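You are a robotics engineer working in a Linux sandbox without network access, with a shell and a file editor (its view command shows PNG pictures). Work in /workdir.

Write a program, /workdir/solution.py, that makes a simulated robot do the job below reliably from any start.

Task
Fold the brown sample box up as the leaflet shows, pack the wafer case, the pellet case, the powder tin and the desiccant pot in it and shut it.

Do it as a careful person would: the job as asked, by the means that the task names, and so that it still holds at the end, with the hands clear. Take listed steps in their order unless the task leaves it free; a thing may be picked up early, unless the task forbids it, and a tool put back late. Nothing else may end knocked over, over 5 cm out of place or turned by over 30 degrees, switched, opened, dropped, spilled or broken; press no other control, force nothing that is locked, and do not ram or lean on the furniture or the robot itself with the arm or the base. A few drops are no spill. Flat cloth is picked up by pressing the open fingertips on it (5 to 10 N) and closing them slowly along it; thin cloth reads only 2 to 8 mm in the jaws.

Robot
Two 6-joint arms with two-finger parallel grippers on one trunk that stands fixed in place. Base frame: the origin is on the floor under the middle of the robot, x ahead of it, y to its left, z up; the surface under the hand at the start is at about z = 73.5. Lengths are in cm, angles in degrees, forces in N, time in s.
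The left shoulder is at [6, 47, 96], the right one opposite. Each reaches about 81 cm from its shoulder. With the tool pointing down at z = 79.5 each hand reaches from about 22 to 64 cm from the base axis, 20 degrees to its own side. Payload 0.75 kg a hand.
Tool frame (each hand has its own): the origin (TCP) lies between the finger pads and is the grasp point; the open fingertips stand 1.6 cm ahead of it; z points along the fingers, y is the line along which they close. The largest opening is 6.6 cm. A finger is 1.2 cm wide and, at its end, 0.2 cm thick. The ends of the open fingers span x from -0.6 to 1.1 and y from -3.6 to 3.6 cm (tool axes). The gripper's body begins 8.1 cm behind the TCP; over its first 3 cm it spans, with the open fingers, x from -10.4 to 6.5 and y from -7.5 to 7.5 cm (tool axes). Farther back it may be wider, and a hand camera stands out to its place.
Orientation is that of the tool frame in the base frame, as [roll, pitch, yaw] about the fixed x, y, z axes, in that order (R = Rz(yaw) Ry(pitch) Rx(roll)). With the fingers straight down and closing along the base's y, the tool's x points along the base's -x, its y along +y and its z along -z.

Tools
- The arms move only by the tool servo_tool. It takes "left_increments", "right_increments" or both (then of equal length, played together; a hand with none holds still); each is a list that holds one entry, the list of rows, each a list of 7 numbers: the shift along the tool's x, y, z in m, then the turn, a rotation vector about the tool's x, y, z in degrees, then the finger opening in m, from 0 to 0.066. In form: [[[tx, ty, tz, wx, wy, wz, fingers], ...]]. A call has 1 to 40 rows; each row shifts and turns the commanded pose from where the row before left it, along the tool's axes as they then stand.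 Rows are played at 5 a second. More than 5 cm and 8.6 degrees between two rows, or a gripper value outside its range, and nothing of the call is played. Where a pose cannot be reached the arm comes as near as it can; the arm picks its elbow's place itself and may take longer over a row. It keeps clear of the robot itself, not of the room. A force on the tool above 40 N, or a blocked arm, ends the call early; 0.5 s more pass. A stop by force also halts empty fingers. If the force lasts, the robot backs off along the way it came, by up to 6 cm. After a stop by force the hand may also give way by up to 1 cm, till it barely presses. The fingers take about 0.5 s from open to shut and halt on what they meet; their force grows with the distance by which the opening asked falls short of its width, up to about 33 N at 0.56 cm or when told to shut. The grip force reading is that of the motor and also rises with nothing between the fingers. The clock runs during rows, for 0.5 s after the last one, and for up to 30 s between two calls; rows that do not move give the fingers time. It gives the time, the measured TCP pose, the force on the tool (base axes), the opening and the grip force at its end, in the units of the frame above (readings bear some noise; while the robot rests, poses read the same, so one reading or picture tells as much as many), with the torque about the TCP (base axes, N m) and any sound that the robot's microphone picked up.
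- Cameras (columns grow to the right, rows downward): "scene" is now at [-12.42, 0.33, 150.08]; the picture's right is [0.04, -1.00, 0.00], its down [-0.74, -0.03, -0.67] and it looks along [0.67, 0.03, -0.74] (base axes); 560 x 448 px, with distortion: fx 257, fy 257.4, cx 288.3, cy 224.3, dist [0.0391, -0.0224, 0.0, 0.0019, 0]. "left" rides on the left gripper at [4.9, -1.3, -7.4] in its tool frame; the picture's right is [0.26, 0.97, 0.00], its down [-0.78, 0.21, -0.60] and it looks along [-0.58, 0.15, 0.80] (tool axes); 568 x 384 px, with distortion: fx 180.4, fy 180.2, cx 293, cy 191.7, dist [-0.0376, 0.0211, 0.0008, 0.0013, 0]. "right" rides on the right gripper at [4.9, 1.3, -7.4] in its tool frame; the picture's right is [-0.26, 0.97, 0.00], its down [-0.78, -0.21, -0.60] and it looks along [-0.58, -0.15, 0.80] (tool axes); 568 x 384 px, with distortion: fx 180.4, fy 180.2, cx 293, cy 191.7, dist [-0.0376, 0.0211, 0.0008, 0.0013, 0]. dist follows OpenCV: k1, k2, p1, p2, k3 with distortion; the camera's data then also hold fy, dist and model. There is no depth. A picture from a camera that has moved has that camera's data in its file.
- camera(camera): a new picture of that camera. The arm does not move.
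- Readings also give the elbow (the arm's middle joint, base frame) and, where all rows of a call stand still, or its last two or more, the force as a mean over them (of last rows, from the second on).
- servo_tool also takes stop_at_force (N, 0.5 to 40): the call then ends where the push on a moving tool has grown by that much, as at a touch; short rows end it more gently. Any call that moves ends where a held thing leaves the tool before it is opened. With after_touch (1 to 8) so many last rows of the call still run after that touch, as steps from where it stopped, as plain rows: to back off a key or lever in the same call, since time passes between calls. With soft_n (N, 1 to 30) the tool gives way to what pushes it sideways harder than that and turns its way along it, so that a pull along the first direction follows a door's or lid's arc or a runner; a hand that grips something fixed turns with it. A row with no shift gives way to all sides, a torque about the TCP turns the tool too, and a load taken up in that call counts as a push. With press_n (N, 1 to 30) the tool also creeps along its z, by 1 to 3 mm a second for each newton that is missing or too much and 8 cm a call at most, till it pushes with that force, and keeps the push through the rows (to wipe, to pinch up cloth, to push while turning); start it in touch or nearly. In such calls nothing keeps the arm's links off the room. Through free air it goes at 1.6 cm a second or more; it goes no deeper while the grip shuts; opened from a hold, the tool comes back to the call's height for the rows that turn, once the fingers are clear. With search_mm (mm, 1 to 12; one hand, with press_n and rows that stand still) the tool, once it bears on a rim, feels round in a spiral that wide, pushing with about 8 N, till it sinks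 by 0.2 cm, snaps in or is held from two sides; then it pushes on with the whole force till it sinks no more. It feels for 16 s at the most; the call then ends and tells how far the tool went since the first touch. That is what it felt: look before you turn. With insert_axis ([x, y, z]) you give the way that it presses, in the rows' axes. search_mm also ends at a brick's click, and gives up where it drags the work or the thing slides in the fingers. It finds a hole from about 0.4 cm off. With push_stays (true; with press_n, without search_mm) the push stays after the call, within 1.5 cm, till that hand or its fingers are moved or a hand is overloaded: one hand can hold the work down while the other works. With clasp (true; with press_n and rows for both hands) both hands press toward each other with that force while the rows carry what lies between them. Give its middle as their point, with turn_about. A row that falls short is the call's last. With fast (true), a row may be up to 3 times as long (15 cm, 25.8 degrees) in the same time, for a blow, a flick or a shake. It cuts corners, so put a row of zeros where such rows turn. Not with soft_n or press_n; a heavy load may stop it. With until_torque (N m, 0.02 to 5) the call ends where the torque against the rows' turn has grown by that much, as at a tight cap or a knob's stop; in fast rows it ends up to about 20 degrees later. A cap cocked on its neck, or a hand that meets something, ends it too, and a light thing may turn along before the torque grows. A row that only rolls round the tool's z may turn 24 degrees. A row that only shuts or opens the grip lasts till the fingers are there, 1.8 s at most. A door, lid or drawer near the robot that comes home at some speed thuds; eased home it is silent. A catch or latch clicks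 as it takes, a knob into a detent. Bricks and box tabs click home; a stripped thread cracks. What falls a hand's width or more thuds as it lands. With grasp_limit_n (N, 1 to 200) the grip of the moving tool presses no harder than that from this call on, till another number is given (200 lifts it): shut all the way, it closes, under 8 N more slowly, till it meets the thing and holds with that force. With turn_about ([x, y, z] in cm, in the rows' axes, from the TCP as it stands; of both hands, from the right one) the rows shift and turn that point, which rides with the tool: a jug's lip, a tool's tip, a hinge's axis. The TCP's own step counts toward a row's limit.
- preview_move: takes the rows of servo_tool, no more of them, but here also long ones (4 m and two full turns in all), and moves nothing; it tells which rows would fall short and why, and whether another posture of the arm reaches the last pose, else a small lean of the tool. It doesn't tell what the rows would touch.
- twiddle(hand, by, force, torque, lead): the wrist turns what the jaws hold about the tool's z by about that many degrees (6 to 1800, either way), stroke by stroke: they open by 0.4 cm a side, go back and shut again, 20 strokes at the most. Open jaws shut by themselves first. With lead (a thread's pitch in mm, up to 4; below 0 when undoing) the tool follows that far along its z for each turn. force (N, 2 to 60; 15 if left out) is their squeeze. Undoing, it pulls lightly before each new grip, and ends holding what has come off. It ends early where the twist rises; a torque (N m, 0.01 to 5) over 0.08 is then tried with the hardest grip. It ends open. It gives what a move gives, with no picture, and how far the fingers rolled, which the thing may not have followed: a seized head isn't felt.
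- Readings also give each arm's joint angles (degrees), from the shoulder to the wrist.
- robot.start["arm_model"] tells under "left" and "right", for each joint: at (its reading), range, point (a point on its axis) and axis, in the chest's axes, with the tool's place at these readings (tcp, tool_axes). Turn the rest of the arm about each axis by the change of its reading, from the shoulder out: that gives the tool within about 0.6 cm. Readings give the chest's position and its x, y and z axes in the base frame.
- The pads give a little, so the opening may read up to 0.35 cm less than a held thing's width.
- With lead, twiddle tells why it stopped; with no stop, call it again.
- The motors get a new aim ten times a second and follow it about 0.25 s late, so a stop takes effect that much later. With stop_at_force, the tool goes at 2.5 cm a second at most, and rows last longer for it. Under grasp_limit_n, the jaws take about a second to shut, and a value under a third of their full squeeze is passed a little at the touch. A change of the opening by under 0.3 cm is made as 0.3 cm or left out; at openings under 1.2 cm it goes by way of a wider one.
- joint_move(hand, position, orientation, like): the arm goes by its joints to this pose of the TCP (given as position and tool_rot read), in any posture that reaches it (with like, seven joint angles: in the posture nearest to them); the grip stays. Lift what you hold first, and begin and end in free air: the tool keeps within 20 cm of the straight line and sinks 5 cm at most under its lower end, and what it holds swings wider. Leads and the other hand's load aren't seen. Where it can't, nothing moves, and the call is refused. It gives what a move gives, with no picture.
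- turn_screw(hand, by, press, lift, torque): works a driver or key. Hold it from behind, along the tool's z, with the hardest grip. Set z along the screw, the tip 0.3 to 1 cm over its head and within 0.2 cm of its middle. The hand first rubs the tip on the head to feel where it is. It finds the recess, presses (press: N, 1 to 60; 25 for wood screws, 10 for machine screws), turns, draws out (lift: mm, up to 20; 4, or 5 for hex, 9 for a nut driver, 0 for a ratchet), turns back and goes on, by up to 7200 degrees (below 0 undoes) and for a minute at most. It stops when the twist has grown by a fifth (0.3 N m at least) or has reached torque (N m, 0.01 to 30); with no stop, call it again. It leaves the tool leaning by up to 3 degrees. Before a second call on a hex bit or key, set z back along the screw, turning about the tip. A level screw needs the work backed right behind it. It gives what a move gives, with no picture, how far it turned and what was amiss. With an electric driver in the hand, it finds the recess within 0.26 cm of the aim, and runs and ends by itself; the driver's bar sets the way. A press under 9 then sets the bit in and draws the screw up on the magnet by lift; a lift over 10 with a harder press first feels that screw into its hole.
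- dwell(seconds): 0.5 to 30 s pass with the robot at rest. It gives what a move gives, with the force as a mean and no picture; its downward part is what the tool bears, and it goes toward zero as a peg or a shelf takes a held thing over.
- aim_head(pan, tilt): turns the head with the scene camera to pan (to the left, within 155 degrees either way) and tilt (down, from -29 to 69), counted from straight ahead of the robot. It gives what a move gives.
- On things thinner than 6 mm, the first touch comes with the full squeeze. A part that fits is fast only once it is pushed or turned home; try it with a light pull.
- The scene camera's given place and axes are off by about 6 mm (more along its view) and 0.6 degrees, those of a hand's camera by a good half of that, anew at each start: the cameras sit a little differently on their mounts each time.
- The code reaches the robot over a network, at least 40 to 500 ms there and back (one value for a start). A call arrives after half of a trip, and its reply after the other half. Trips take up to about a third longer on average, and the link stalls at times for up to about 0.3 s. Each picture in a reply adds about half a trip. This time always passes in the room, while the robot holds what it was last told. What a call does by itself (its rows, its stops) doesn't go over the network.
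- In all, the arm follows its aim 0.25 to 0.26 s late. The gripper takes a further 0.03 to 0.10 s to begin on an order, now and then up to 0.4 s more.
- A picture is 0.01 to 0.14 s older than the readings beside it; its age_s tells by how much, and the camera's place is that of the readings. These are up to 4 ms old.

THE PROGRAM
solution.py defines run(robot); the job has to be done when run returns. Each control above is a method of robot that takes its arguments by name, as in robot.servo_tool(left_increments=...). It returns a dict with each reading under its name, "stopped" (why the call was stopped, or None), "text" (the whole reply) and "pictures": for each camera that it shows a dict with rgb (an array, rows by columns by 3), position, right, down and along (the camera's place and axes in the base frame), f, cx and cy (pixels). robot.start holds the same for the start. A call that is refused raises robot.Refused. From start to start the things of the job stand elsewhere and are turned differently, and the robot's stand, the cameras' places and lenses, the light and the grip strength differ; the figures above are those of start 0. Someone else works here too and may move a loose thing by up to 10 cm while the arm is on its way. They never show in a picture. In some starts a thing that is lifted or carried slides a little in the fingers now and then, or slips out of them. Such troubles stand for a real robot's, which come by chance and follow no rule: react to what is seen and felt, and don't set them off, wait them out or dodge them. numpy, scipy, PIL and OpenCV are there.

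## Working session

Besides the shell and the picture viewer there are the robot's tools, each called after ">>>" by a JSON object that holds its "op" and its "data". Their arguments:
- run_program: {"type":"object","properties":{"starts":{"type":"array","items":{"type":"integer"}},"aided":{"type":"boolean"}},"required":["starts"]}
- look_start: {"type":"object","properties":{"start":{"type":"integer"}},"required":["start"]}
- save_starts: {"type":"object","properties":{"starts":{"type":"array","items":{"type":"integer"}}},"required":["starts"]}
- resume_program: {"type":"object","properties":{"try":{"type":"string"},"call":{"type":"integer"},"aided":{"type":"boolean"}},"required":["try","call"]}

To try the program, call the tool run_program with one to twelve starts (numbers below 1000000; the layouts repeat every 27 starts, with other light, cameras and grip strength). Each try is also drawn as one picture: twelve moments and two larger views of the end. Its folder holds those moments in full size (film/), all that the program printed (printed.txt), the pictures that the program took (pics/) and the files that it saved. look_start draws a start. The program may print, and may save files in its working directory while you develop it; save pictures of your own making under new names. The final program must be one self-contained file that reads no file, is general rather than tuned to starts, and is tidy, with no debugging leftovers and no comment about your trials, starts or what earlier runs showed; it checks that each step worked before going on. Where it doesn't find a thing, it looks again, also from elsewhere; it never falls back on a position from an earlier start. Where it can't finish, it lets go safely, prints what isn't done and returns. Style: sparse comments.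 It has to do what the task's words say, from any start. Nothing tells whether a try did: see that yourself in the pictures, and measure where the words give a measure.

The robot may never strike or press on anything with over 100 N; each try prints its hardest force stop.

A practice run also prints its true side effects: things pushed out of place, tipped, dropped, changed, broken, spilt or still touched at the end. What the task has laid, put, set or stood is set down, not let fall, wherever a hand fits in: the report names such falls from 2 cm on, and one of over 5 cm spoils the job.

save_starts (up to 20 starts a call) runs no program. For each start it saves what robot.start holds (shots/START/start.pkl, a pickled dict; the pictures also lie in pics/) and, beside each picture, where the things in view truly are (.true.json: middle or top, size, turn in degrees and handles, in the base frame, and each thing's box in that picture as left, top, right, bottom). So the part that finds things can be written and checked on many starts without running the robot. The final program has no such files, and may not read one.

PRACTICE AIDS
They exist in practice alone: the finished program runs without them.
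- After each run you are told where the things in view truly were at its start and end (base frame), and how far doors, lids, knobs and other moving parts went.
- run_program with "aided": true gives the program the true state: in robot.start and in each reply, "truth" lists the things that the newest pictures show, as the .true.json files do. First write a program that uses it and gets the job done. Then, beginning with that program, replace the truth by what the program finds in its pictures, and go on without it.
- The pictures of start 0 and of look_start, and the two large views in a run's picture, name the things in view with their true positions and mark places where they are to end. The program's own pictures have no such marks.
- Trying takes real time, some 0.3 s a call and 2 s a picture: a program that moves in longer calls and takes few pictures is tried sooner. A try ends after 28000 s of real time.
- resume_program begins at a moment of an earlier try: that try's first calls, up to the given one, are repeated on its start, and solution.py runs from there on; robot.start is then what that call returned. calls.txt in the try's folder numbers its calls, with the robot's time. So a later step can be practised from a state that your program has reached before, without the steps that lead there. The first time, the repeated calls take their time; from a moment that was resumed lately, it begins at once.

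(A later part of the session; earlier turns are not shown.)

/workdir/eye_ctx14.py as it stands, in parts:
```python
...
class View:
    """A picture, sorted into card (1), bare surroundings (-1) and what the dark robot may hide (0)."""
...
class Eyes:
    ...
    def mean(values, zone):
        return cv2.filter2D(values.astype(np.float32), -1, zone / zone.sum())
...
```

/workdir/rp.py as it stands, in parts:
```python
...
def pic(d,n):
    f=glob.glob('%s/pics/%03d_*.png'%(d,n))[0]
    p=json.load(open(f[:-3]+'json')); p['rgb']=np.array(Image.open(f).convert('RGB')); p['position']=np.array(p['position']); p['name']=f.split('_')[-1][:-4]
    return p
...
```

```bash
cd /workdir; cat core.py geo.py; cat rp.py; cat mk2.py
```

```text
"""Folds the sample box with both hands, packs the four things in it and shuts it.

The box is modelled as hinged panels and followed by its outline in the pictures. Lengths are in cm."""
import copy
import itertools
import re

import cv2
import numpy as np
from scipy.linalg import block_diag
from scipy.spatial import ConvexHull
from scipy.spatial.transform import Rotation

TABLE = 73.5
UP = np.array([0., 0., 1.])
TIP = np.array([.3, 0., 1.6])


def unit(v):
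    v = np.asarray(v, float)
    return v / np.linalg.norm(v, axis=-1, keepdims=True)


def turn(axis, degrees=None):
    """Rotation about an axis, or by a rotation vector in degrees."""
    v = np.asarray(axis, float) if degrees is None else unit(axis) * degrees
    return cv2.Rodrigues(np.radians(v))[0]


def ry(a):
    return turn([0, a, 0])


def rz(a):
    return turn([0, 0, a])


def rotvec(R):
    return Rotation.from_matrix(R).as_rotvec(degrees=True)


def sin(a):
    return np.sin(np.radians(a))


def cos(a):
    return np.cos(np.radians(a))


def atan2(y, x):
    return np.degrees(np.arctan2(y, x))


def wrap(a):
    return (a + 180) % 360 - 180


def hand(across, tilt, side, lean):
    """Tool axes that close along `across`, tilted that way, with the camera on `side` and leaning there."""
    z = -(cos(lean) * (sin(tilt) * across + cos(tilt) * UP) + sin(lean) * side)
    x = unit(side - z * (z @ side))
    return np.array([x, np.cross(z, x), z]).T


def finger(R, towards, gap):
    """The tip of the finger that lies `towards` a direction, in tool axes."""
    return TIP + [0, np.sign(R[:, 1] @ towards) * gap / 2, 0]


DOWN = np.diag([-1., 1., -1.])


class Failed(Exception):
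    pass


# ---------------------------------------------------------------- arms

LOW = np.array([-175, -104, 30, -175, 13, -175.])
HIGH = np.array([175, 70, 178, 175, 126, 175.])
STIFFNESS = np.array([1.35, 5.5, 5.5, 1.15, 2.5, 0.2])      # N m per degree
SAG = np.array([0, 0.6, 0.2, 0, 0.2, 0])
DEAD_BAND = np.array([0.03, 0.62, 0.4, 0.25, 0.28, 0.1])
UPPER_ARM, FOREARM, HAND = np.array([5.955, 0, 30]), 30., 19.97
TRUNK = 25.      # an upright hand has to stay ahead of this
LEANS = np.array([[0, 0, 0]] + [[a * cos(b), a * sin(b), 0] for a in range(2, 41, 2) for b in range(0, 360, 30)])


class Arm:
    """One arm. `error` holds its joint offsets, camera mount and base offset, as seen by its camera."""

    def __init__(self, name, reading):
        self.name = name
        self.sign = -1 if name == 'left' else 1
        self.shoulder = np.array([6., -47. * self.sign, 96.])
        self.error = np.zeros(18)
        self.read(reading)
        self.halted()

    def read(self, reading):
        n = self.name
        self.q = np.array(reading[n + '_joint angles'], float)[[0, 1, 3, 4, 5, 6]]
        self.force = np.array(reading[n + '_contact_force'], float)
        self.opening, self.grip = reading[n + '_finger_gap'], reading[n + '_grasp_force']

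    def resume(self):
        """Counts the rows on from the measured pose, which gives the commanded one only roughly."""
        self.sent, self.adrift = self.chain(self.q - SAG)[:2], True

    def halted(self):
        self.resume()
        self.aim = self.pull = self.q
        self.slack, self.bias, self.push = np.zeros(6), np.zeros(6), np.zeros(3)
        self.gap = float(np.clip(self.opening - .6 * (self.grip > 3), 0, 6.6))

    def trim(self):
        """Makes up for what the hand, at rest in free air, is off its aim."""
        self.bias = self.bias + self.aim - self.q
        self.adrift |= self.astray()

    def astray(self):
        return np.linalg.norm(self.tip() - self.aimed()[0]) > 1.6

    def chain(self, q):
        """Nominal TCP place and axes, and each joint's axis and a point on it."""
        s = self.sign
        R1 = rz(s * q[0])
        R2 = R1 @ ry(q[1])
        R3 = R2 @ ry(q[2])
        R4 = R3 @ rz(s * q[3])
        R5 = R4 @ ry(q[4])
        elbow = self.shoulder + R2 @ UPPER_ARM
        wrist = elbow + FOREARM * R3[:, 2]
        axes = np.array([s * UP, R1[:, 1], R1[:, 1], s * R3[:, 2], R4[:, 1], s * R5[:, 2]])
        points = np.array([self.shoulder, self.shoulder, elbow, wrist, wrist, wrist])
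        return wrist + HAND * R5[:, 2], R5 @ rz(s * q[5]), axes, points

    def place(self, q, error=None):
        """True TCP place and axes at these joint readings."""
        e = self.error if error is None else error
        p, R = self.chain(q + e[:6])[:2]
        B = turn(e[15:])
        return self.shoulder + e[12:15] + B @ (p - self.shoulder), B @ R

    def joints(self, p, R, near):
        """Joint readings that put the TCP there, in the posture nearest to `near`; None if out of reach."""
        e, s = self.error, self.sign
        B = turn(e[15:]).T
        R = B @ R
        w = B @ (p - self.shoulder - e[12:15]) - HAND * R[:, 2]
        upper = np.linalg.norm(UPPER_ARM)
        c = (w @ w - upper ** 2 - FOREARM ** 2) / (2 * upper * FOREARM)
        if abs(c) > 1:
            return None
        bend, kink, waist = np.degrees(np.arccos(c)), atan2(UPPER_ARM[0], UPPER_ARM[2]), atan2(w[1], w[0])
        q1 = atan2(np.hypot(w[0], w[1]), w[2]) - atan2(FOREARM * sin(bend), upper + FOREARM * c) - kink
        M = (rz(waist) @ ry(q1 + bend + kink)).T @ R
        q3, q4 = s * atan2(M[1, 2], M[0, 2]), np.degrees(np.arccos(np.clip(M[2, 2], -1, 1)))
        q5 = s * atan2(M[2, 1], -M[2, 0])
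        options = np.array([[s * waist, q1, bend + kink, q3, q4, q5],
                            [s * waist, q1, bend + kink, q3 + 180, -q4, q5 + 180]]) - e[:6]
        return wrap(options[np.abs(wrap(options - near))[:, 3:5].sum(1).argmin()])

    def reach(self, p, R, point=TIP, give=16):
        """Joints that bring a point of the hand to p, with its axes at most `give` degrees from R; or None."""
        for lean in LEANS[np.linalg.norm(LEANS, axis=1) <= give + .1]:
            S = turn(lean) @ R
            q = self.joints(p - S @ point, S, self.aim)
            if q is not None and (LOW < q).all() and (q < HIGH).all():
                tcp, axes = self.chain(q)[:2]
                if tcp[0] > TRUNK + 9.5 * max(axes[0, 2], 0):
                    return q

    def tip(self, point=TIP):
        p, R = self.place(self.q)
        return p + R @ point

    def aimed(self, point=TIP):
        p, R = self.place(self.aim)
        return p + R @ point, R

    def command(self, q, push, gap, point):
        """The pose to command for the joints to go to q and bear with `push`, allowing for their give and friction."""
        p, R, axes, points = self.chain(q)
        pull = q + (np.cross(axes, p + R @ point - points) @ push) / 100 / STIFFNESS
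        self.slack = np.clip(self.slack + (pull - self.pull) / .15, -1, 1)
        self.aim, self.pull, self.push, self.gap = q, pull, push, gap
        return (*self.chain(pull - SAG + DEAD_BAND * self.slack + self.bias)[:2], gap)

    def commands(self, ways):
        def solve(p, R):
            q = self.reach(p, R, way.point, way.give)
            if q is None:
                raise Failed('the %s hand cannot reach %s' % (self.name, p.round()))
            return q
        out = []
        for way in ways:
            p0, R0 = self.aimed(way.point)
            p1 = p0 if way.p is None else np.asarray(way.p, float)
            q1 = solve(p1, R0 if way.R is None else way.R)
            roll = self.sign * (q1[5] - self.aim[5])
            w = rotvec(R0.T @ self.place(q1)[1] @ rz(-roll))
            f0, f1 = self.push, np.zeros(3) if way.push is None else np.asarray(way.push, float)
            g0, g1 = self.gap, self.gap if way.gap is None else float(np.clip(way.gap, 0, 6.6))
            n = int(max(np.linalg.norm(p1 - p0) / way.step, np.linalg.norm(w + roll * UP) / 7.5, way.rows - .5)) + 1
            for k in np.arange(1, n + 1) / n:
                gap = g0 + (g1 - g0) * k
                if k < 1 and min(abs(gap - self.gap), abs(gap - g1)) < .31:
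                    gap = self.gap
                q = solve(p0 + (p1 - p0) * k, R0 @ turn(w * k) @ rz(roll * k))
                out.append(self.command(q, f0 + (f1 - f0) * k, gap, way.point))
        return out

    def rows(self, commands):
        out = []
        for p, R, gap in commands:
            (p0, R0), self.sent = self.sent, (p, R)
            w = rotvec(R0.T @ R)
            n = int(max(np.linalg.norm(p - p0) / 4.95, np.linalg.norm(w) / 8.55)) + 1
            out += [[*((R0 @ turn(w * i / n)).T @ (p - p0) / n / 100), *(w / n), gap / 100] for i in range(n)]
        return [[float(x) for x in row] for row in out]


class Way:
    """A waypoint for a point of the hand; `step` is in cm per row, `push` the force to bear with."""

    def __init__(self, p=None, R=None, gap=None, push=None, step=3.5, rows=1, point=TIP, give=16):
        self.p, self.R, self.gap, self.push = p, R, gap, push
        self.step, self.rows, self.point, self.give = step, rows, np.asarray(point, float), give


class Body:
    def __init__(self, robot):
        self.robot = robot
        self.arms = self.left, self.right = Arm('left', robot.start), Arm('right', robot.start)
        self.clicks = 0

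    def call(self, control, **arguments):
        try:
            reply = getattr(self.robot, control)(**arguments)
        except self.robot.Refused as refusal:
            raise Failed(refusal)
        for arm in self.arms:
            arm.read(reply)
            arm.adrift |= arm.name + ' hand out of reach' in reply['text']
        self.clicks += reply['text'].partition('heard:')[2].split('\n')[0].count('click')
        return reply

    def play(self, commands, **options):
        """Gives why the arms stopped, if they did, and after how many rows."""
        rows = {arm: arm.rows(poses) for arm, poses in commands.items()}
        n = max(map(len, rows.values()))
        for arm, r in rows.items():
            r += [[0., 0., 0., 0., 0., 0., arm.gap / 100]] * (n - len(r))
        for i in range(0, n, 40):
            chunks = {arm.name + '_increments': [r[i:i + 40]] for arm, r in rows.items()}
            stopped = self.call('servo_tool', **chunks, **options)['stopped']
            if stopped:
                return stopped, i + int((re.findall(r'row (\d+)', stopped) or [1])[0])
        return None, n

    def move(self, *plans, firm=False, laden=False, **options):
        """Plays (arm, waypoints) pairs together. A `firm` move may end in a stop by force.

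        Card that gives way under a finger is taken for a lost load, so only a `laden` move ends at that."""
        planned = {arm: copy.copy(arm) for arm, _ in plans}
        commands = {arm: planned[arm].commands(ways) for arm, ways in plans}
        for arm in planned:
            vars(arm).update(vars(planned[arm]))
        stopped, played = self.play(commands, **options)
        for _ in range(3):
            if laden or 'held thing' not in (stopped or ''):
                break
            for arm in self.arms:
                commands[arm] = commands.get(arm, [])[played - 1:] or [(*arm.sent, arm.gap)]
                arm.resume()
            stopped, played = self.play(commands)
        if stopped:
            for arm in self.arms:
                arm.halted()
            if not firm:
                raise Failed(stopped)

    def settle(self):
        """Makes the commanded poses those that the rows count from; the hands have to be in free air."""
        for arm in self.arms:
            arm.bias = np.zeros(6)
            if arm.adrift or arm.astray():
                p, R = arm.sent
                self.call('joint_move', hand=arm.name, position=p.tolist(), like=np.insert(arm.aim, 2, 0).tolist(),
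                          orientation=Rotation.from_matrix(R).as_euler('xyz', degrees=True).tolist())
                arm.adrift = False


# ---------------------------------------------------------------- the box

CARD = .25


def panels():
    """Each panel's parent, crease (a point and the axis that folds it up) and outline in the flat blank.

    u runs across the blank, v from the front wall towards the lid."""
    def both(half):
        return half + [(-u, v) for u, v in half[::-1]]
    out = {'base': (None, None, None, both([(8.1, -7.68), (8.1, 7.63)]))}
    for name, parent, v, half in (('front', 'base', -7.68, [(8.22, -7.68), (8.22, -12.5)]),
                                  ('top', 'front', -12.5, [(7.91, -12.5), (7.87, -13.2)]),
                                  ('inner', 'top', -13.2, [(7.87, -13.2), (7.6, -17.8)]),
                                  ('back', 'base', 7.63, [(8.12, 7.63), (8.12, 12.4)]),
                                  ('lid', 'back', 12.4, [(7.88, 12.4), (7.88, 26.7)]),
                                  ('flap', 'lid', 26.7, [(7.25, 26.7), (6.05, 30.68)])):
        out[name] = (parent, (0, v), (np.sign(v), 0), both(half))
    for s, n in ((-1, 'near '), (1, 'far ')):
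        for name, parent, point, axis, outline in (
                ('side', 'base', (8.1, 0), (0, -s), [(8.1, -7.3), (12.95, -7.3), (12.95, 7.22), (8.1, 7.22)]),
                ('front ear', n + 'side', (0, -7.35), (-1, 0),
                 [(8.5, -7.35), (8.5, -13.37), (11.8, -13.37), (12.77, -11.35), (12.77, -7.35)]),
                ('back ear', n + 'side', (0, 7.3), (1, 0),
                 [(8.5, 7.3), (12.77, 7.3), (12.77, 10.75), (11.8, 12.8), (8.5, 12.8)]),
                ('wing', 'lid', (7.75, 0), (0, -s), [(7.8, 13.0), (8.7, 13.28), (9.75, 14.13), (10.65, 15.37),
                                                     (11.7, 17.4), (11.7, 24.5), (7.8, 26.03)])):
            out[n + name] = (parent, (s * point[0], point[1]), axis, [(s * u, v) for u, v in outline])
    return out


PANELS = panels()
CREASES = list(PANELS)[1:]


class Box:
    """Where the box is and how far its creases are folded. `lid` is 1 with the lid to the left, else -1."""

    def __init__(self, x, y, yaw, lid, angle=None):
        self.pose, self.lid = np.array([x, y, yaw], float), lid
        self.angle = dict(angle or dict.fromkeys(CREASES, 0.))

    @property
    def axes(self):
        return rz(self.pose[2]) * [1, self.lid, 1]

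    def at(self, u, v, h=0.):
        return np.array([*self.pose[:2], TABLE]) + self.axes @ [u, v, h]

    def frames(self, **angles):
        """For each panel, the axes and origin that take its part of the flat blank into the room."""
        out = {'base': (self.axes, self.at(0, 0, CARD / 2))}
        for name in CREASES:
            parent, point, axis, _ = PANELS[name]
            (R, origin), fold = out[parent], turn([*axis, 0], angles.get(name, self.angle[name]))
            out[name] = R @ fold, origin + R @ (np.eye(3) - fold) @ [*point, 0]
        return out

    def on(self, panel, points, **angles):
        """Where points (u, v, height over the card's middle) of the flat blank go with their panel."""
        R, origin = self.frames(**angles)[panel]
        return np.asarray(points, float) @ R.T + origin

    def corners(self):
        return np.vstack([np.array(PANELS[n][3]) @ R.T[:2] + origin for n, (R, origin) in self.frames().items()])

    def rim(self):
        R, origin = (np.array(a)[RIM_PANEL] for a in zip(*self.frames().values()))
        return np.einsum('nij,nj->ni', R, RIM) + origin

    def hides(self, eye, rays, panels=PANELS, **angles):
        """Which of the rays from `eye` meet one of the panels."""
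        hit, frames = np.zeros(len(rays), bool), self.frames(**angles)
        for name in panels:
            R, origin = frames[name]
            corners = np.array(PANELS[name][3]) @ R.T[:2] + origin - eye
            walls = np.cross(corners, np.roll(corners, 1, 0))
            hit |= (walls * np.sign(walls @ corners.mean(0))[:, None] @ rays.T > 0).all(0)
        return hit


def lineage(name):
    """The creases that carry a panel."""
    return [] if name == 'base' else [name] + lineage(PANELS[name][0])


def rim():
    """Points along the edges of all panels, the directions of those edges, and whose they are."""
    out = []
    for i, (_, _, _, outline) in enumerate(PANELS.values()):
        outline = np.c_[outline, np.zeros(len(outline))]
        for a, b in zip(outline, np.roll(outline, 1, 0)):
            length = np.linalg.norm(b - a)
            for s in np.linspace(.4, length - .4, int(length / .6)) if length > 1.2 else ():
                out.append((a + unit(b - a) * s, unit(b - a), outline.mean(0), i))
    return map(np.array, zip(*out))


RIM, RIM_ALONG, RIM_MIDDLE, RIM_PANEL = rim()
CARRIES = np.array([[crease in lineage(name) for crease in CREASES] for name in PANELS])
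"""offline replay of a clean run's pictures with a dev run's calibration"""
import sys,pickle,json,glob,numpy as np
from PIL import Image
src=''.join(open('/workdir/'+f).read() for f in('core.py','geo.py','eye.py','job.py'))
exec(src)
np.set_printoptions(precision=2,suppress=True,linewidth=200)
def loadall(f):
    out=[]
    with open(f,'rb') as h:
        while True:
            try: out.append(pickle.load(h))
            except EOFError: return out
def pic(d,n):
    f=glob.glob('%s/pics/%03d_*.png'%(d,n))[0]
    p=json.load(open(f[:-3]+'json')); p['rgb']=np.array(Image.open(f).convert('RGB')); p['position']=np.array(p['position']); p['name']=f.split('_')[-1][:-4]
    return p
class B: pass
def setup(dev,stage):
    st=[s for s in loadall(dev+'/stages.pkl') if s['stage']==stage][0]
    body=B(); body.robot=None; body.arms=[]
    for v in st['arms']:
        a=Arm.__new__(Arm); vars(a).update(v); body.arms.append(a)
    eyes=Eyes(body); eyes.head.error=st['head']
    vs=loadall(dev+'/views.pkl'); nums=sorted(int(f.split('/')[-1][:3]) for f in glob.glob(dev+'/pics/*.png') if not f.split('/')[-1].startswith('000'))
    for v,n in zip(vs,nums):
        v['pic']=n
        if v['name']!='scene':
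            a=body.arms[v['name']=='right']; a.q=v['q']; a.mnt=View(pic(dev,n),a).mount
    return st,eyes,vs
def view(eyes,d,n):
    p=pic(d,n)
    if p['name']=='scene': return View(p,eyes.head)
    a=eyes.holders[p['name']=='right']; axes=np.array([p[k] for k in('right','down','along')]).T
    R=Rotation.from_matrix(axes@a.mnt[1].T).as_matrix(); t=p['position']-R@a.mnt[0]
    e=a.error; a.error=np.zeros(18); a.q=a.joints(t,R,np.array([0,0,90,0,80,0.])); a.error=e
    return View(p,a)
"""mk2.py [RUN STAGE] ; env STOP=stage ; 'clean' builds without dev"""
import sys,pickle,base64,glob,py_compile,os,zlib
src=''.join(open('/workdir/'+f).read() for f in('core.py','geo.py','eye.py','job.py')); res=None
def key(s): return tuple(int(x) if x.lstrip('-').isdigit() else x for x in s.split(',')) if s else None
res=[]
for R_,S_ in zip(sys.argv[1::2],sys.argv[2::2]):
    run=glob.glob('/workdir/runs/'+R_+'*')[0]
    with open(run+'/stages.pkl','rb') as f:
        while True:
            st=pickle.load(f)
            if st['stage']==key(S_): break
    res.append(base64.b64encode(zlib.compress(pickle.dumps(st)))); print('resume',run,'call',st['n'])
if sys.argv[1:]!=['clean']: src+=open('/workdir/dev2.py').read()+'\nRESUME=%r\nSTOP=%r\n'%(res,key(os.environ.get('STOP')))
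if os.environ.get('X'): src+=open('/workdir/'+os.environ['X']).read()
open('/workdir/solution.py','w').write(src); py_compile.compile('/workdir/solution.py',doraise=True)
```

```bash
cd /workdir; cat runs/063_start238/printed.txt | head -40; ls runs/063_start238/pics | tr '\n' ' '; cat dev2.py; cat xa.py
```

```text
Trying again: the desiccant pot is not where it was
Trying again: the desiccant pot is not to be seen
Trying again: the desiccant pot is not where it was
Trying again: the desiccant pot is not to be seen
Trying again: the desiccant pot is not where it was
Trying again: the desiccant pot is not where it was
Trying again: the desiccant pot is not to be seen
Not done: make room; get ready; fold the near side up; fold the far side up; fold the back ears in; fold the front ears in; lock the front wall; fold the far wing up; fold the near wing up; fold the flap up; square the back ears; pack the wafer case; pack the pellet case; pack the powder tin; pack the desiccant pot; raise the back wall; shut the lid
000_left.json 000_left.png 000_right.json 000_right.png 000_scene.json 000_scene.png 004_scene.json 004_scene.png 006_left.json 006_left.png 007_right.json 007_right.png 009_left.json 009_left.png 010_right.json 010_right.png 013_left.json 013_left.png 014_right.json 014_right.png 016_left.json 016_left.png 017_right.json 017_right.png 020_left.json 020_left.png 021_right.json 021_right.png 023_left.json 023_left.png 024_right.json 024_right.png 026_left.json 026_left.png 027_right.json 027_right.png 030_left.json 030_left.png 031_right.json 031_right.png 033_scene.json 033_scene.png 035_scene.json 035_scene.png 038_right.json 038_right.png 041_scene.json 041_scene.png 043_scene.json 043_scene.png 045_scene.json 045_scene.png 048_scene.json 048_scene.png 051_left.json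 051_left.png 053_left.json 053_left.png 056_left.json 056_left.png 058_left.json 058_left.png 060_left.json 060_left.png 064_right.json 064_right.png 066_right.json 066_right.png 068_right.json 068_right.png 071_right.json 071_right.png 073_right.json 073_right.png 078_scene.json 078_scene.png 081_right.json 081_right.png 084_scene.json 084_scene.png 086_scene.json 086_scene.png 088_scene.json 088_scene.png 091_scene.json 091_scene.png 094_left.json 094_left.png 096_left.json 096_left.png 099_left.json 099_left.png 101_left.json 101_left.png 103_left.json 103_left.png 107_right.json 107_right.png 109_right.json 109_right.png 111_right.json 111_right.png 114_right.json 114_right.png 116_right.json 116_right.png 121_scene.json 121_scene.png 123_right.json 123_right.png 127_scene.json 127_scene.png 130_right.json 130_right.png 133_scene.json 133_scene.png 135_scene.json 135_scene.png 137_scene.json 137_scene.png 140_scene.json 140_scene.png 143_left.json 143_left.png 145_left.json 145_left.png 147_left.json 147_left.png 150_left.json 150_left.png 152_left.json 152_left.png 155_right.json 155_right.png 157_right.json 157_right.png 160_right.json 160_right.png 162_right.json 162_right.png 164_right.json 164_right.png 

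# ---- dev helpers
import pickle,os,base64,time,traceback
np.set_printoptions(precision=2, suppress=True, linewidth=200)
STD = ('time','left_','right_','chest','head pan','left joints','right joints')
TRUTH={}; STATE=dict(n=0,t=0,local=False,J=None)
def say(*a):
    with open('log.txt','a') as f: print(*a,file=f)
def short(n): return n.replace('near ','n').replace('far ','f').replace('front ear','FE').replace('back ear','BE').replace('side','S').replace('wing','W')
def true_angles():
    lid=STATE['J'].box.lid; out={}
    for n in CREASES:
        w=n.split(); k=' '.join(w[1:]) if len(w)>1 else n
        r='brown sample box '+((('left ','right ')[(w[0]=='far')==(lid>0)]) if len(w)>1 else '')+{'front':'front wall','top':'wall top','inner':'inner wall','back':'back wall','flap':'lid flap','wing':'lid wing'}.get(k,k)
        if r in TRUTH: out[n]=TRUTH[r]['now']
    return out
def grab(o):
    for t in o.get('truth') or []: TRUTH[t['name']]=dict(t,t=STATE['n'])
_call=Body.call
def call(self,control,**k):
    STATE['n']+=1; o=_call(self,control,**k); grab(o); STATE['t']=o['time']
    ex=' | '.join(l for l in o['text'].split('\n') if l.strip() and not l.startswith(STD+('stops so far',)))[:170]
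    if ex and control!='joint_move': say('#',STATE['n'],o['time'],ex)
    if o.get('stopped') or STATE.get('was'): say('#',STATE['n'],'forces',STATE.get('F'),'->',[a.force.round(0) for a in self.arms])
    STATE['was']=o.get('stopped'); STATE['F']=[a.force.round(0) for a in self.arms]
    for a in self.arms:
        if a.name+'_increments' in k:
            p,R=a.aimed(); b=STATE['J'].box
            say(' .',STATE['n'],'%.1f'%o['time'],a.name[0],'aim',(p-b.at(0,0))@b.axes if b else p,'err',(a.tip()-p)@(b.axes if b else np.eye(3)),'push',a.push.round(0),'F',a.force.round(0),'gap',a.opening,a.grip,'z',*['%.2f'%(a.tip(TIP+[0,y*a.opening/2,0])[2]-TABLE) for y in(-1,1)])
    if STATE['J'].box and TRUTH:
        A=true_angles(); L=STATE.get('A',{}); ch=['%s=%.0f'%(short(n),a) for n,a in A.items() if abs(a-L.get(n,0))>1.5]
        if ch: say(' :',STATE['n'],*ch); STATE['A']={**L,**{n:a for n,a in A.items() if abs(a-L.get(n,0))>1.5}}
    return o
Body.call=call
def _take(self,*holders):
    out=[]
    for h in holders:
        STATE['n']+=1; o=self.robot.camera(camera=h.name); out.append(View(o['pictures'][h.name],h)); grab(o); b=STATE['J'].box
        if not STATE['local']:
            with open('views.pkl','ab') as f: pickle.dump(dict(name=h.name,n=STATE['n'],q=h.q,error=h.error,truth=list(TRUTH.values()),gap=getattr(h,'opening',0),box=b and (b.pose,b.lid,dict(b.angle)),doubts=STATE['J'].doubts),f)
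    return out
Eyes.take=_take
_fit=Eyes.fit
def fit(self,*a,**k): STATE['share']=s=_fit(self,*a,**k); return s
Eyes.fit=fit
_follow=Eyes.follow
def follow(self,box,views,*a,**k):
    ok=_follow(self,box,views,*a,**k); t=TRUTH.get('brown sample box'); J=STATE['J']
    if t and J.box:
        A=true_angles(); d=box.pose-[*t['centre'][:2],t['yaw']]; d[2]=(d[2]+90)%180-90
        say('LOOK',STATE['n'],len(views),'%.2f'%STATE['share'],box.pose.round(1),'d',d.round(1),*['%s=%.0f/%.0f'%(short(n),box.angle[n],A[n]) for n in A if abs(box.angle[n]-A[n])>4 or any(n in s[0] for s in J.doubts)])
    else: say('LOOK',STATE['n'],len(views),'%.2f'%STATE['share'],box.pose.round(1),*['%s=%.0f'%(short(n),box.angle[n]) for n in CREASES if any(n in s[0] for s in J.doubts)])
    return ok
Eyes.follow=follow
_find=find_thing
def find_thing(view,box,name,*a,**k):
    s,p,yaw=r=_find(view,box,name,*a,**k); t=TRUTH.get(name)
    say('FIND' if view.q is not None else ' find',STATE['n'],name[:3],'%.2f'%s,p if p is None else p[:2].round(1),*(['d',(p-t['centre']).round(1)] if t and p is not None else []))
    return r
def logged(name):
    f=getattr(Job,name)
    def g(self,*a,**k):
        say('STEP',name,*[x for x in a if isinstance(x,(str,int))],'call',STATE['n'],'t',STATE['t'])
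        try: r=f(self,*a,**k)
        except Failed as e: say('FAIL',name,str(e)[:110]); raise
        if r is False: say('FAIL',name,'check')
        return r
    g.__name__=name; setattr(Job,name,g)
for n in'calibrate pinch_up make_room fold_side fold_ears lock_front fold_wing fold_lid_flap tuck_ears pack park raise_back shut_lid regroup'.split(): logged(n)
_until=Job.until
def until(self,step,*a):
    k=(step.__name__,*a)
    if STATE.get('skip') and k!=STATE['skip']: return True
    STATE['skip']=None
    if STOP and k==STOP: raise SystemExit
    if not STATE['local']:
        with open('stages.pkl','ab') as f: pickle.dump(dict(stage=k,n=STATE['n'],arms=[vars(x) for x in self.body.arms],clicks=self.body.clicks,head=self.eyes.head.error,box=self.box and vars(self.box),
            job={x:v for x,v in vars(self).items() if x in('doubts','edge','spots','yaws','packed','mistaken')},table=getattr(self,'table',None) and self.table[1].astype(np.float16),truth=TRUTH,tilt=self.robot.start.get('head pan, tilt')),f)
    return _until(self,step,*a)
Job.until=until
def run(robot):
    STATE['local']=robot.local is True; J=STATE['J']=Job(robot); grab(robot.start)
    if STATE['local']:
        def cheated(name,state):
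            f=getattr(Job,name)
            def g(self,*a):
                if name!='roll_front': f(self,*a)
                else: self.move((self.fore,[Way(self.box.at(3.5,-7.33,12),self.along(self.fore,0),3)]))
                for k,v in state.items(): robot.cheat(k,v)
                robot.plastic()
            setattr(Job,name,g)
        def sf(self,arm,started,*where):
            self.pinch_up(arm,9,*where); self.part()
            for k,v in started.items(): robot.cheat(k,v)
            robot.plastic(); self.look(started); return True
        Job.start_flap=sf
        cheated('roll_front',{'near side':90,'far side':90,'near front ear':90,'far front ear':90,'front':90,'top':90,'inner':90})
    if RESUME:
        import zlib; st=min((pickle.loads(zlib.decompress(base64.b64decode(r))) for r in RESUME),key=lambda s:sum(np.abs(a.q-v['q']).sum() for a,v in zip(J.body.arms,s['arms']))); STATE.update(skip=st['stage'],n=st['n']); TRUTH.update(st['truth'])
        for a,v in zip(J.body.arms,st['arms']): vars(a).update(v)
        J.body.clicks=st['clicks']; J.eyes.head.error=st['head']; vars(J).update(st['job']); b=st['box']; J.box=Box(*b['pose'],b['lid'],b['angle']); J.fore,J.aft=(J.body.right,J.body.left)[::J.box.lid]
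        x,y=np.meshgrid(np.arange(-27,27.1,.5)+45,np.arange(-72,72.1,.5),indexing='ij'); J.table=(np.stack([x,y,0*x+TABLE],-1).reshape(-1,3),st['table'],J.edge)
    try: J.run()
    except SystemExit: pass
    except Exception: say('CRASH',traceback.format_exc()[-900:]); print('CRASH')
    if J.box and TRUTH: say('END',STATE['t'],*['%s=%.0f'%(short(n),a) for n,a in true_angles().items()],*['%s%s'%(n[:3],((np.array(TRUTH[n]['centre'])-J.box.at(0,0))@J.box.axes).round(1)) for n in THINGS if n in TRUTH])

def _exp(self):
    st=self.robot.start
    for a in self.body.arms: a.read(st); a.halted()
    braced=self.aft.tip()[2]<TABLE+4
    if braced: self.aft.adrift=False; self.aft.sent=self.aft.command(self.aft.q,-18*UP,0.,TIP)[:2]
    self.body.settle(); self.eyes.take(*self.eyes.holders); t=TRUTH['brown sample box']
    self.box.pose=np.array([t['centre'][0]+.5,t['centre'][1]+.4,(t['yaw']+90)%180-90.]); self.box.angle.update({n:a for n,a in true_angles().items() if n in('front','top','inner') or a>20})
    say('# START',true_angles()); self.tries=0; self.doubts=[FRONT]; self.look(); self.body.clicks=0
    if braced:
        self.box.angle.update(front=35,top=5,inner=5); old=Job.brace,Job.raise_front
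        def once(self): Job.brace,Job.raise_front=old
        Job.brace=lambda s:None; Job.raise_front=once
    STATE['skip']=None
    n=[0]; f=Job.lock_front
    def lock_front(self):
        n[0]+=1; self.tries+=not braced
        if n[0]>1: raise SystemExit
        return f(self)
    Job.lock_front=lock_front
    print(self.until(self.lock_front))
Job.run=_exp
```

```bash
cd /workdir; cat > rp7.py <<'EOF'
from rp import *
class H:
    name='x'; q=None; error=np.zeros(18)
    def place(s,q,e=None): return np.zeros(3),np.eye(3)
d='runs/063_start238'
p=pic(d,38); v=View(p,H())
raw=p['rgb']
print(raw.reshape(-1,3).max(0),(raw>=254).mean((0,1)))
out=np.hstack([raw,np.clip(v.rgb*200,0,255).astype(np.uint8)])
s=((v.sort+1)*127).astype(np.uint8)
out=np.vstack([out,np.hstack([np.dstack([s]*3),np.dstack([(raw[...,0]>=254)*255,(raw[...,1]>=254)*255,(raw[...,2]>=254)*255]).astype(np.uint8)])])
Image.fromarray(out).save('v/a.png')
EOF
python3 rp7.py
```

```text
[255 255 232] [0.48 0.02 0.  ]
```

View /workdir/v/a.png

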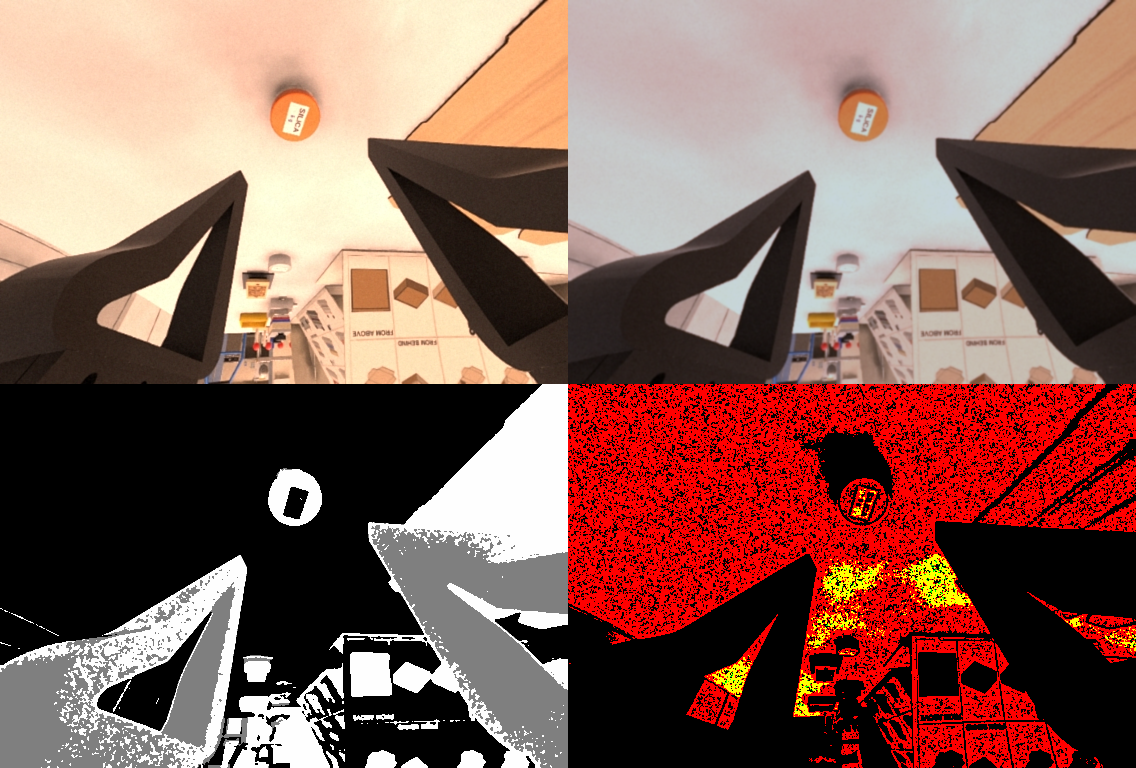

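```bash
cd /workdir; cat > rp8.py <<'EOF'
import glob,numpy as np,re,os
from PIL import Image
seen={}
for d in sorted(glob.glob('runs/*_start*')):
    s=int(d.split('start')[-1])
    n=len(glob.glob(d+'/pics/*.png'))
    if n>seen.get(s,(0,))[0]: seen[s]=(n,d)
rows=[]
for s,(n,d) in sorted(seen.items()):
    for cam in 'left','right','scene':
        fs=sorted(glob.glob(d+'/pics/*_%s.png'%cam))[1::max(1,n//25)][:8]
        if not fs: continue
        c=np.array([(np.array(Image.open(f).convert('RGB'))>=252).mean((0,1)) for f in fs])
        rows.append((c.max(0).max(),s,cam,d,c.max(0).round(2),c.mean(0).round(2)))
rows.sort(key=lambda r:-r[0])
print(len(rows))
for r in rows[:24]: print(r[1:])
print(np.percentile([r[0] for r in rows],[50,70,80,90]))
EOF
python3 rp8.py; ls shots | wc -l
```

```text
225
(162, 'right', 'runs/052_start162', array([0.66, 0.52, 0.45]), array([0.56, 0.44, 0.37]))
(238, 'right', 'runs/063_start238', array([0.59, 0.04, 0.  ]), array([0.44, 0.01, 0.  ]))
(28, 'right', 'runs/035_start28', array([0.45, 0.46, 0.47]), array([0.27, 0.27, 0.3 ]))
(192, 'right', 'runs/060_start192', array([0.41, 0.35, 0.27]), array([0.15, 0.12, 0.07]))
(135, 'right', 'runs/051_start135', array([0.4 , 0.22, 0.1 ]), array([0.25, 0.12, 0.05]))
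(193, 'right', 'runs/060_start193', array([0.34, 0.38, 0.26]), array([0.18, 0.21, 0.13]))
(154, 'right', 'runs/051_start154', array([0.36, 0.29, 0.26]), array([0.16, 0.15, 0.15]))
(203, 'right', 'runs/060_start203', array([0.31, 0.35, 0.28]), array([0.15, 0.18, 0.14]))
(170, 'right', 'runs/052_start170', array([0.16, 0.25, 0.29]), array([0.06, 0.12, 0.15]))
(42, 'left', 'runs/035_start42', array([0.11, 0.23, 0.28]), array([0.03, 0.08, 0.14]))
(205, 'right', 'runs/060_start205', array([0.28, 0.23, 0.11]), array([0.08, 0.06, 0.02]))
(199, 'right', 'runs/060_start199', array([0.24, 0.2 , 0.11]), array([0.1 , 0.08, 0.03]))
(111, 'left', 'runs/045_start111', array([0.21, 0.23, 0.21]), array([0.05, 0.05, 0.05]))
(157, 'left', 'runs/051_start157', array([0.05, 0.18, 0.23]), array([0.01, 0.05, 0.08]))
(212, 'left', 'runs/060_start212', array([0.03, 0.06, 0.23]), array([0.01, 0.02, 0.08]))
(55, 'left', 'runs/039_start55', array([0.  , 0.12, 0.21]), array([0.  , 0.02, 0.03]))
(153, 'left', 'runs/051_start153', array([0.06, 0.18, 0.21]), array([0.02, 0.1 , 0.15]))
(185, 'left', 'runs/052_start185', array([0.05, 0.14, 0.2 ]), array([0.01, 0.04, 0.06]))
(233, 'right', 'runs/063_start233', array([0.2 , 0.17, 0.14]), array([0.05, 0.04, 0.04]))
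(200, 'left', 'runs/060_start200', array([0.  , 0.02, 0.18]), array([0.  , 0.  , 0.03]))
(158, 'right', 'runs/051_start158', array([0.17, 0.14, 0.14]), array([0.07, 0.06, 0.06]))
(119, 'right', 'runs/045_start119', array([0.12, 0.15, 0.17]), array([0.02, 0.02, 0.02]))
(116, 'left', 'runs/045_start116', array([0.07, 0.11, 0.16]), array([0.01, 0.03, 0.06]))
(79, 'right', 'runs/042_start79', array([0.01, 0.08, 0.16]), array([0.01, 0.03, 0.07]))
[0.0163066  0.06235651 0.09939756 0.16423672]
27
```

```bash
cd /workdir; cat > rp9.py <<'EOF'
import glob,numpy as np,cv2
from PIL import Image
for d,cam in [('063_start238','right'),('063_start238','left'),('052_start162','right'),('051_start135','right'),('035_start42','left'),('060_start212','left'),('063_start216','right'),('063_start218','left'),('063_start222','right'),('063_start224','left'),('063_start225','right'),('063_start226','left')]:
    fs=sorted(glob.glob('runs/%s/pics/*_%s.png'%(d,cam)))
    for f in fs[2],fs[9]:
        raw=np.array(Image.open(f).convert('RGB')).astype(np.float32); rgb=cv2.GaussianBlur(raw,(0,0),.7)
        bright = rgb[rgb.mean(2) >= .75 * np.percentile(rgb.mean(2), 92)] + 1
        w = bright[:, 0] / bright[:, 2]; W=np.median(bright[w < 1.12 * np.percentile(w, 20)], 0)
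        big=cv2.GaussianBlur(raw,(0,0),2); m=big.mean(2)
        o=[]
        for lo,hi in (20,35),(35,55),(55,80):
            z=(m>lo)&(m<hi); z[:150]=0
            c=np.median(big[z],0); o.append('%.2f %.2f (%.2f)'%(c[0]/c[1],c[2]/c[1],z.mean()))
        print(d,cam[0],W.round(),'%.2f %.2f'%(W[0]/W[1],W[2]/W[1]),'|',' | '.join(o),(raw>=252).mean((0,1)).round(2))
EOF
python3 rp9.py
```

```text
063_start238 r [255. 211. 177.] 1.21 0.84 | 1.44 0.77 (0.03) | 1.39 0.78 (0.14) | 1.35 0.81 (0.08) [0.36 0.   0.  ]
063_start238 r [255. 238. 205.] 1.07 0.86 | 1.43 0.75 (0.06) | 1.37 0.81 (0.15) | 1.35 0.81 (0.03) [0.59 0.04 0.  ]
063_start238 l [224. 223. 222.] 1.01 1.00 | 1.03 0.93 (0.14) | 1.02 0.97 (0.17) | 1.01 0.98 (0.03) [0.01 0.01 0.01]
063_start238 l [237. 237. 237.] 1.00 1.00 | 1.03 0.94 (0.16) | 1.01 0.97 (0.11) | 1.01 0.97 (0.02) [0.01 0.01 0.01]
052_start162 r [255. 255. 255.] 1.00 1.00 | 1.11 0.87 (0.00) | 1.10 0.89 (0.04) | 1.09 0.90 (0.19) [0.59 0.54 0.39]
052_start162 r [255. 255. 255.] 1.00 1.00 | 1.10 0.88 (0.01) | 1.11 0.88 (0.10) | 1.09 0.90 (0.14) [0.59 0.57 0.48]
051_start135 r [249. 236. 223.] 1.06 0.95 | 1.12 0.86 (0.08) | 1.10 0.91 (0.20) | 1.11 0.90 (0.03) [0.21 0.14 0.09]
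051_start135 r [250. 237. 224.] 1.06 0.94 | 1.11 0.88 (0.14) | 1.10 0.89 (0.14) | 1.09 0.91 (0.02) [0.2  0.1  0.01]
035_start42 l [235. 250. 255.] 0.94 1.02 | 0.95 1.04 (0.13) | 0.93 1.09 (0.18) | 0.93 1.09 (0.04) [0.04 0.17 0.28]
035_start42 l [206. 220. 236.] 0.94 1.07 | 0.93 1.06 (0.23) | 0.93 1.08 (0.09) | 0.96 1.05 (0.03) [0.   0.02 0.15]
060_start212 l [200. 206. 220.] 0.97 1.07 | 0.98 1.08 (0.11) | 0.99 1.07 (0.15) | 0.97 1.08 (0.02) [0. 0. 0.]
060_start212 l [185. 191. 205.] 0.97 1.07 | 0.97 1.08 (0.20) | 0.97 1.07 (0.03) | 0.98 1.03 (0.03) [0. 0. 0.]
063_start216 r [213. 211. 196.] 1.01 0.93 | 1.04 0.89 (0.06) | 1.03 0.91 (0.19) | 1.05 0.89 (0.02) [0.01 0.01 0.  ]
063_start216 r [212. 209. 198.] 1.01 0.95 | 1.04 0.91 (0.14) | 1.04 0.90 (0.09) | 1.02 0.90 (0.02) [0. 0. 0.]
063_start218 l [215. 218. 219.] 0.99 1.00 | 1.00 0.97 (0.15) | 1.00 0.99 (0.14) | 0.99 1.00 (0.04) [0. 0. 0.]
063_start218 l [165. 168. 170.] 0.98 1.01 | 1.01 0.96 (0.09) | 1.00 0.96 (0.03) | 1.03 0.92 (0.03) [0. 0. 0.]
063_start222 r [209. 220. 221.] 0.95 1.01 | 0.94 1.00 (0.03) | 0.96 1.00 (0.20) | 0.97 0.99 (0.04) [0.   0.04 0.06]
063_start222 r [218. 228. 233.] 0.95 1.02 | 0.98 0.98 (0.12) | 0.96 1.00 (0.11) | 0.96 0.99 (0.02) [0.   0.02 0.06]
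063_start224 l [201. 207. 202.] 0.97 0.98 | 1.00 0.92 (0.12) | 0.98 0.96 (0.17) | 0.97 0.97 (0.03) [0. 0. 0.]
063_start224 l [205. 211. 210.] 0.97 1.00 | 0.99 0.92 (0.17) | 0.98 0.96 (0.10) | 1.00 0.93 (0.02) [0. 0. 0.]
063_start225 r [201. 198. 189.] 1.02 0.96 | 1.03 0.92 (0.10) | 1.04 0.92 (0.15) | 1.04 0.90 (0.02) [0. 0. 0.]
063_start225 r [214. 214. 208.] 1.00 0.97 | 1.02 0.92 (0.15) | 1.03 0.92 (0.07) | 1.02 0.94 (0.02) [0. 0. 0.]
063_start226 l [221. 213. 208.] 1.04 0.98 | 1.08 0.90 (0.12) | 1.06 0.95 (0.16) | 1.06 0.94 (0.03) [0. 0. 0.]
063_start226 l [234. 227. 222.] 1.03 0.98 | 1.07 0.92 (0.22) | 1.06 0.95 (0.06) | 1.06 0.91 (0.03) [0. 0. 0.]
```

```bash
cd /workdir; cat > hl.py <<'EOF'
import glob,numpy as np,cv2
from PIL import Image
def old(rgb):
    rgb = cv2.GaussianBlur(rgb.astype(np.float32), (0, 0), .7)
    bright = rgb[rgb.mean(2) >= .75 * np.percentile(rgb.mean(2), 92)] + 1
    warmth = bright[:, 0] / bright[:, 2]
    return rgb / np.median(bright[warmth < 1.12 * np.percentile(warmth, 20)], 0)
def balanced(rgb):
    rgb = cv2.GaussianBlur(rgb.astype(np.float32), (0, 0), .7)
    light = rgb.mean(2)
    bright = rgb[light >= .75 * np.percentile(light, 92)] + 1
    warmth = bright[:, 0] / bright[:, 2]
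    white = np.median(bright[warmth < 1.12 * np.percentile(warmth, 20)], 0)
    grey = np.median(rgb[(light > 30) & (light < 80)], 0) / [1.04, 1, .98]
    image = rgb / np.where(white > 248, np.maximum(white, grey * white[1] / grey[1]), white)
    return np.where(rgb > 245, np.maximum(image, (2 * image[..., 1:2] - image[..., ::-1])), image)
def srt(im):
    red, blue = im[..., 0], im[..., 2]; b=red-blue
    card = (b > .115 * (red + blue)) & (b > .07)
    return np.dstack([np.where(card, 255, np.where(im.mean(2) > .5, 0, 127))]*3).astype(np.uint8)
if __name__=='__main__':
    rows=[]
    for f in ['063_start238/pics/038_right','063_start238/pics/017_right','063_start238/pics/027_right']+[sorted(glob.glob('runs/%s/pics/*_%s.png'%(d,c)))[k][5:-4] for d,c,k in [('052_start162','right',14),('035_start42','left',2)]]:
        raw=np.array(Image.open('runs/'+f+'.png').convert('RGB')); a,b=old(raw),balanced(raw)
        u=lambda x:np.clip(x*200,0,255).astype(np.uint8)
        rows.append(np.hstack([raw,u(a),u(b),srt(a),srt(b)]))
    im=np.vstack(rows); Image.fromarray(cv2.resize(im,None,fx=.55,fy=.55,interpolation=cv2.INTER_AREA)).save('v/a.png')
EOF
python3 hl.py
```

```text
(no output)
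```

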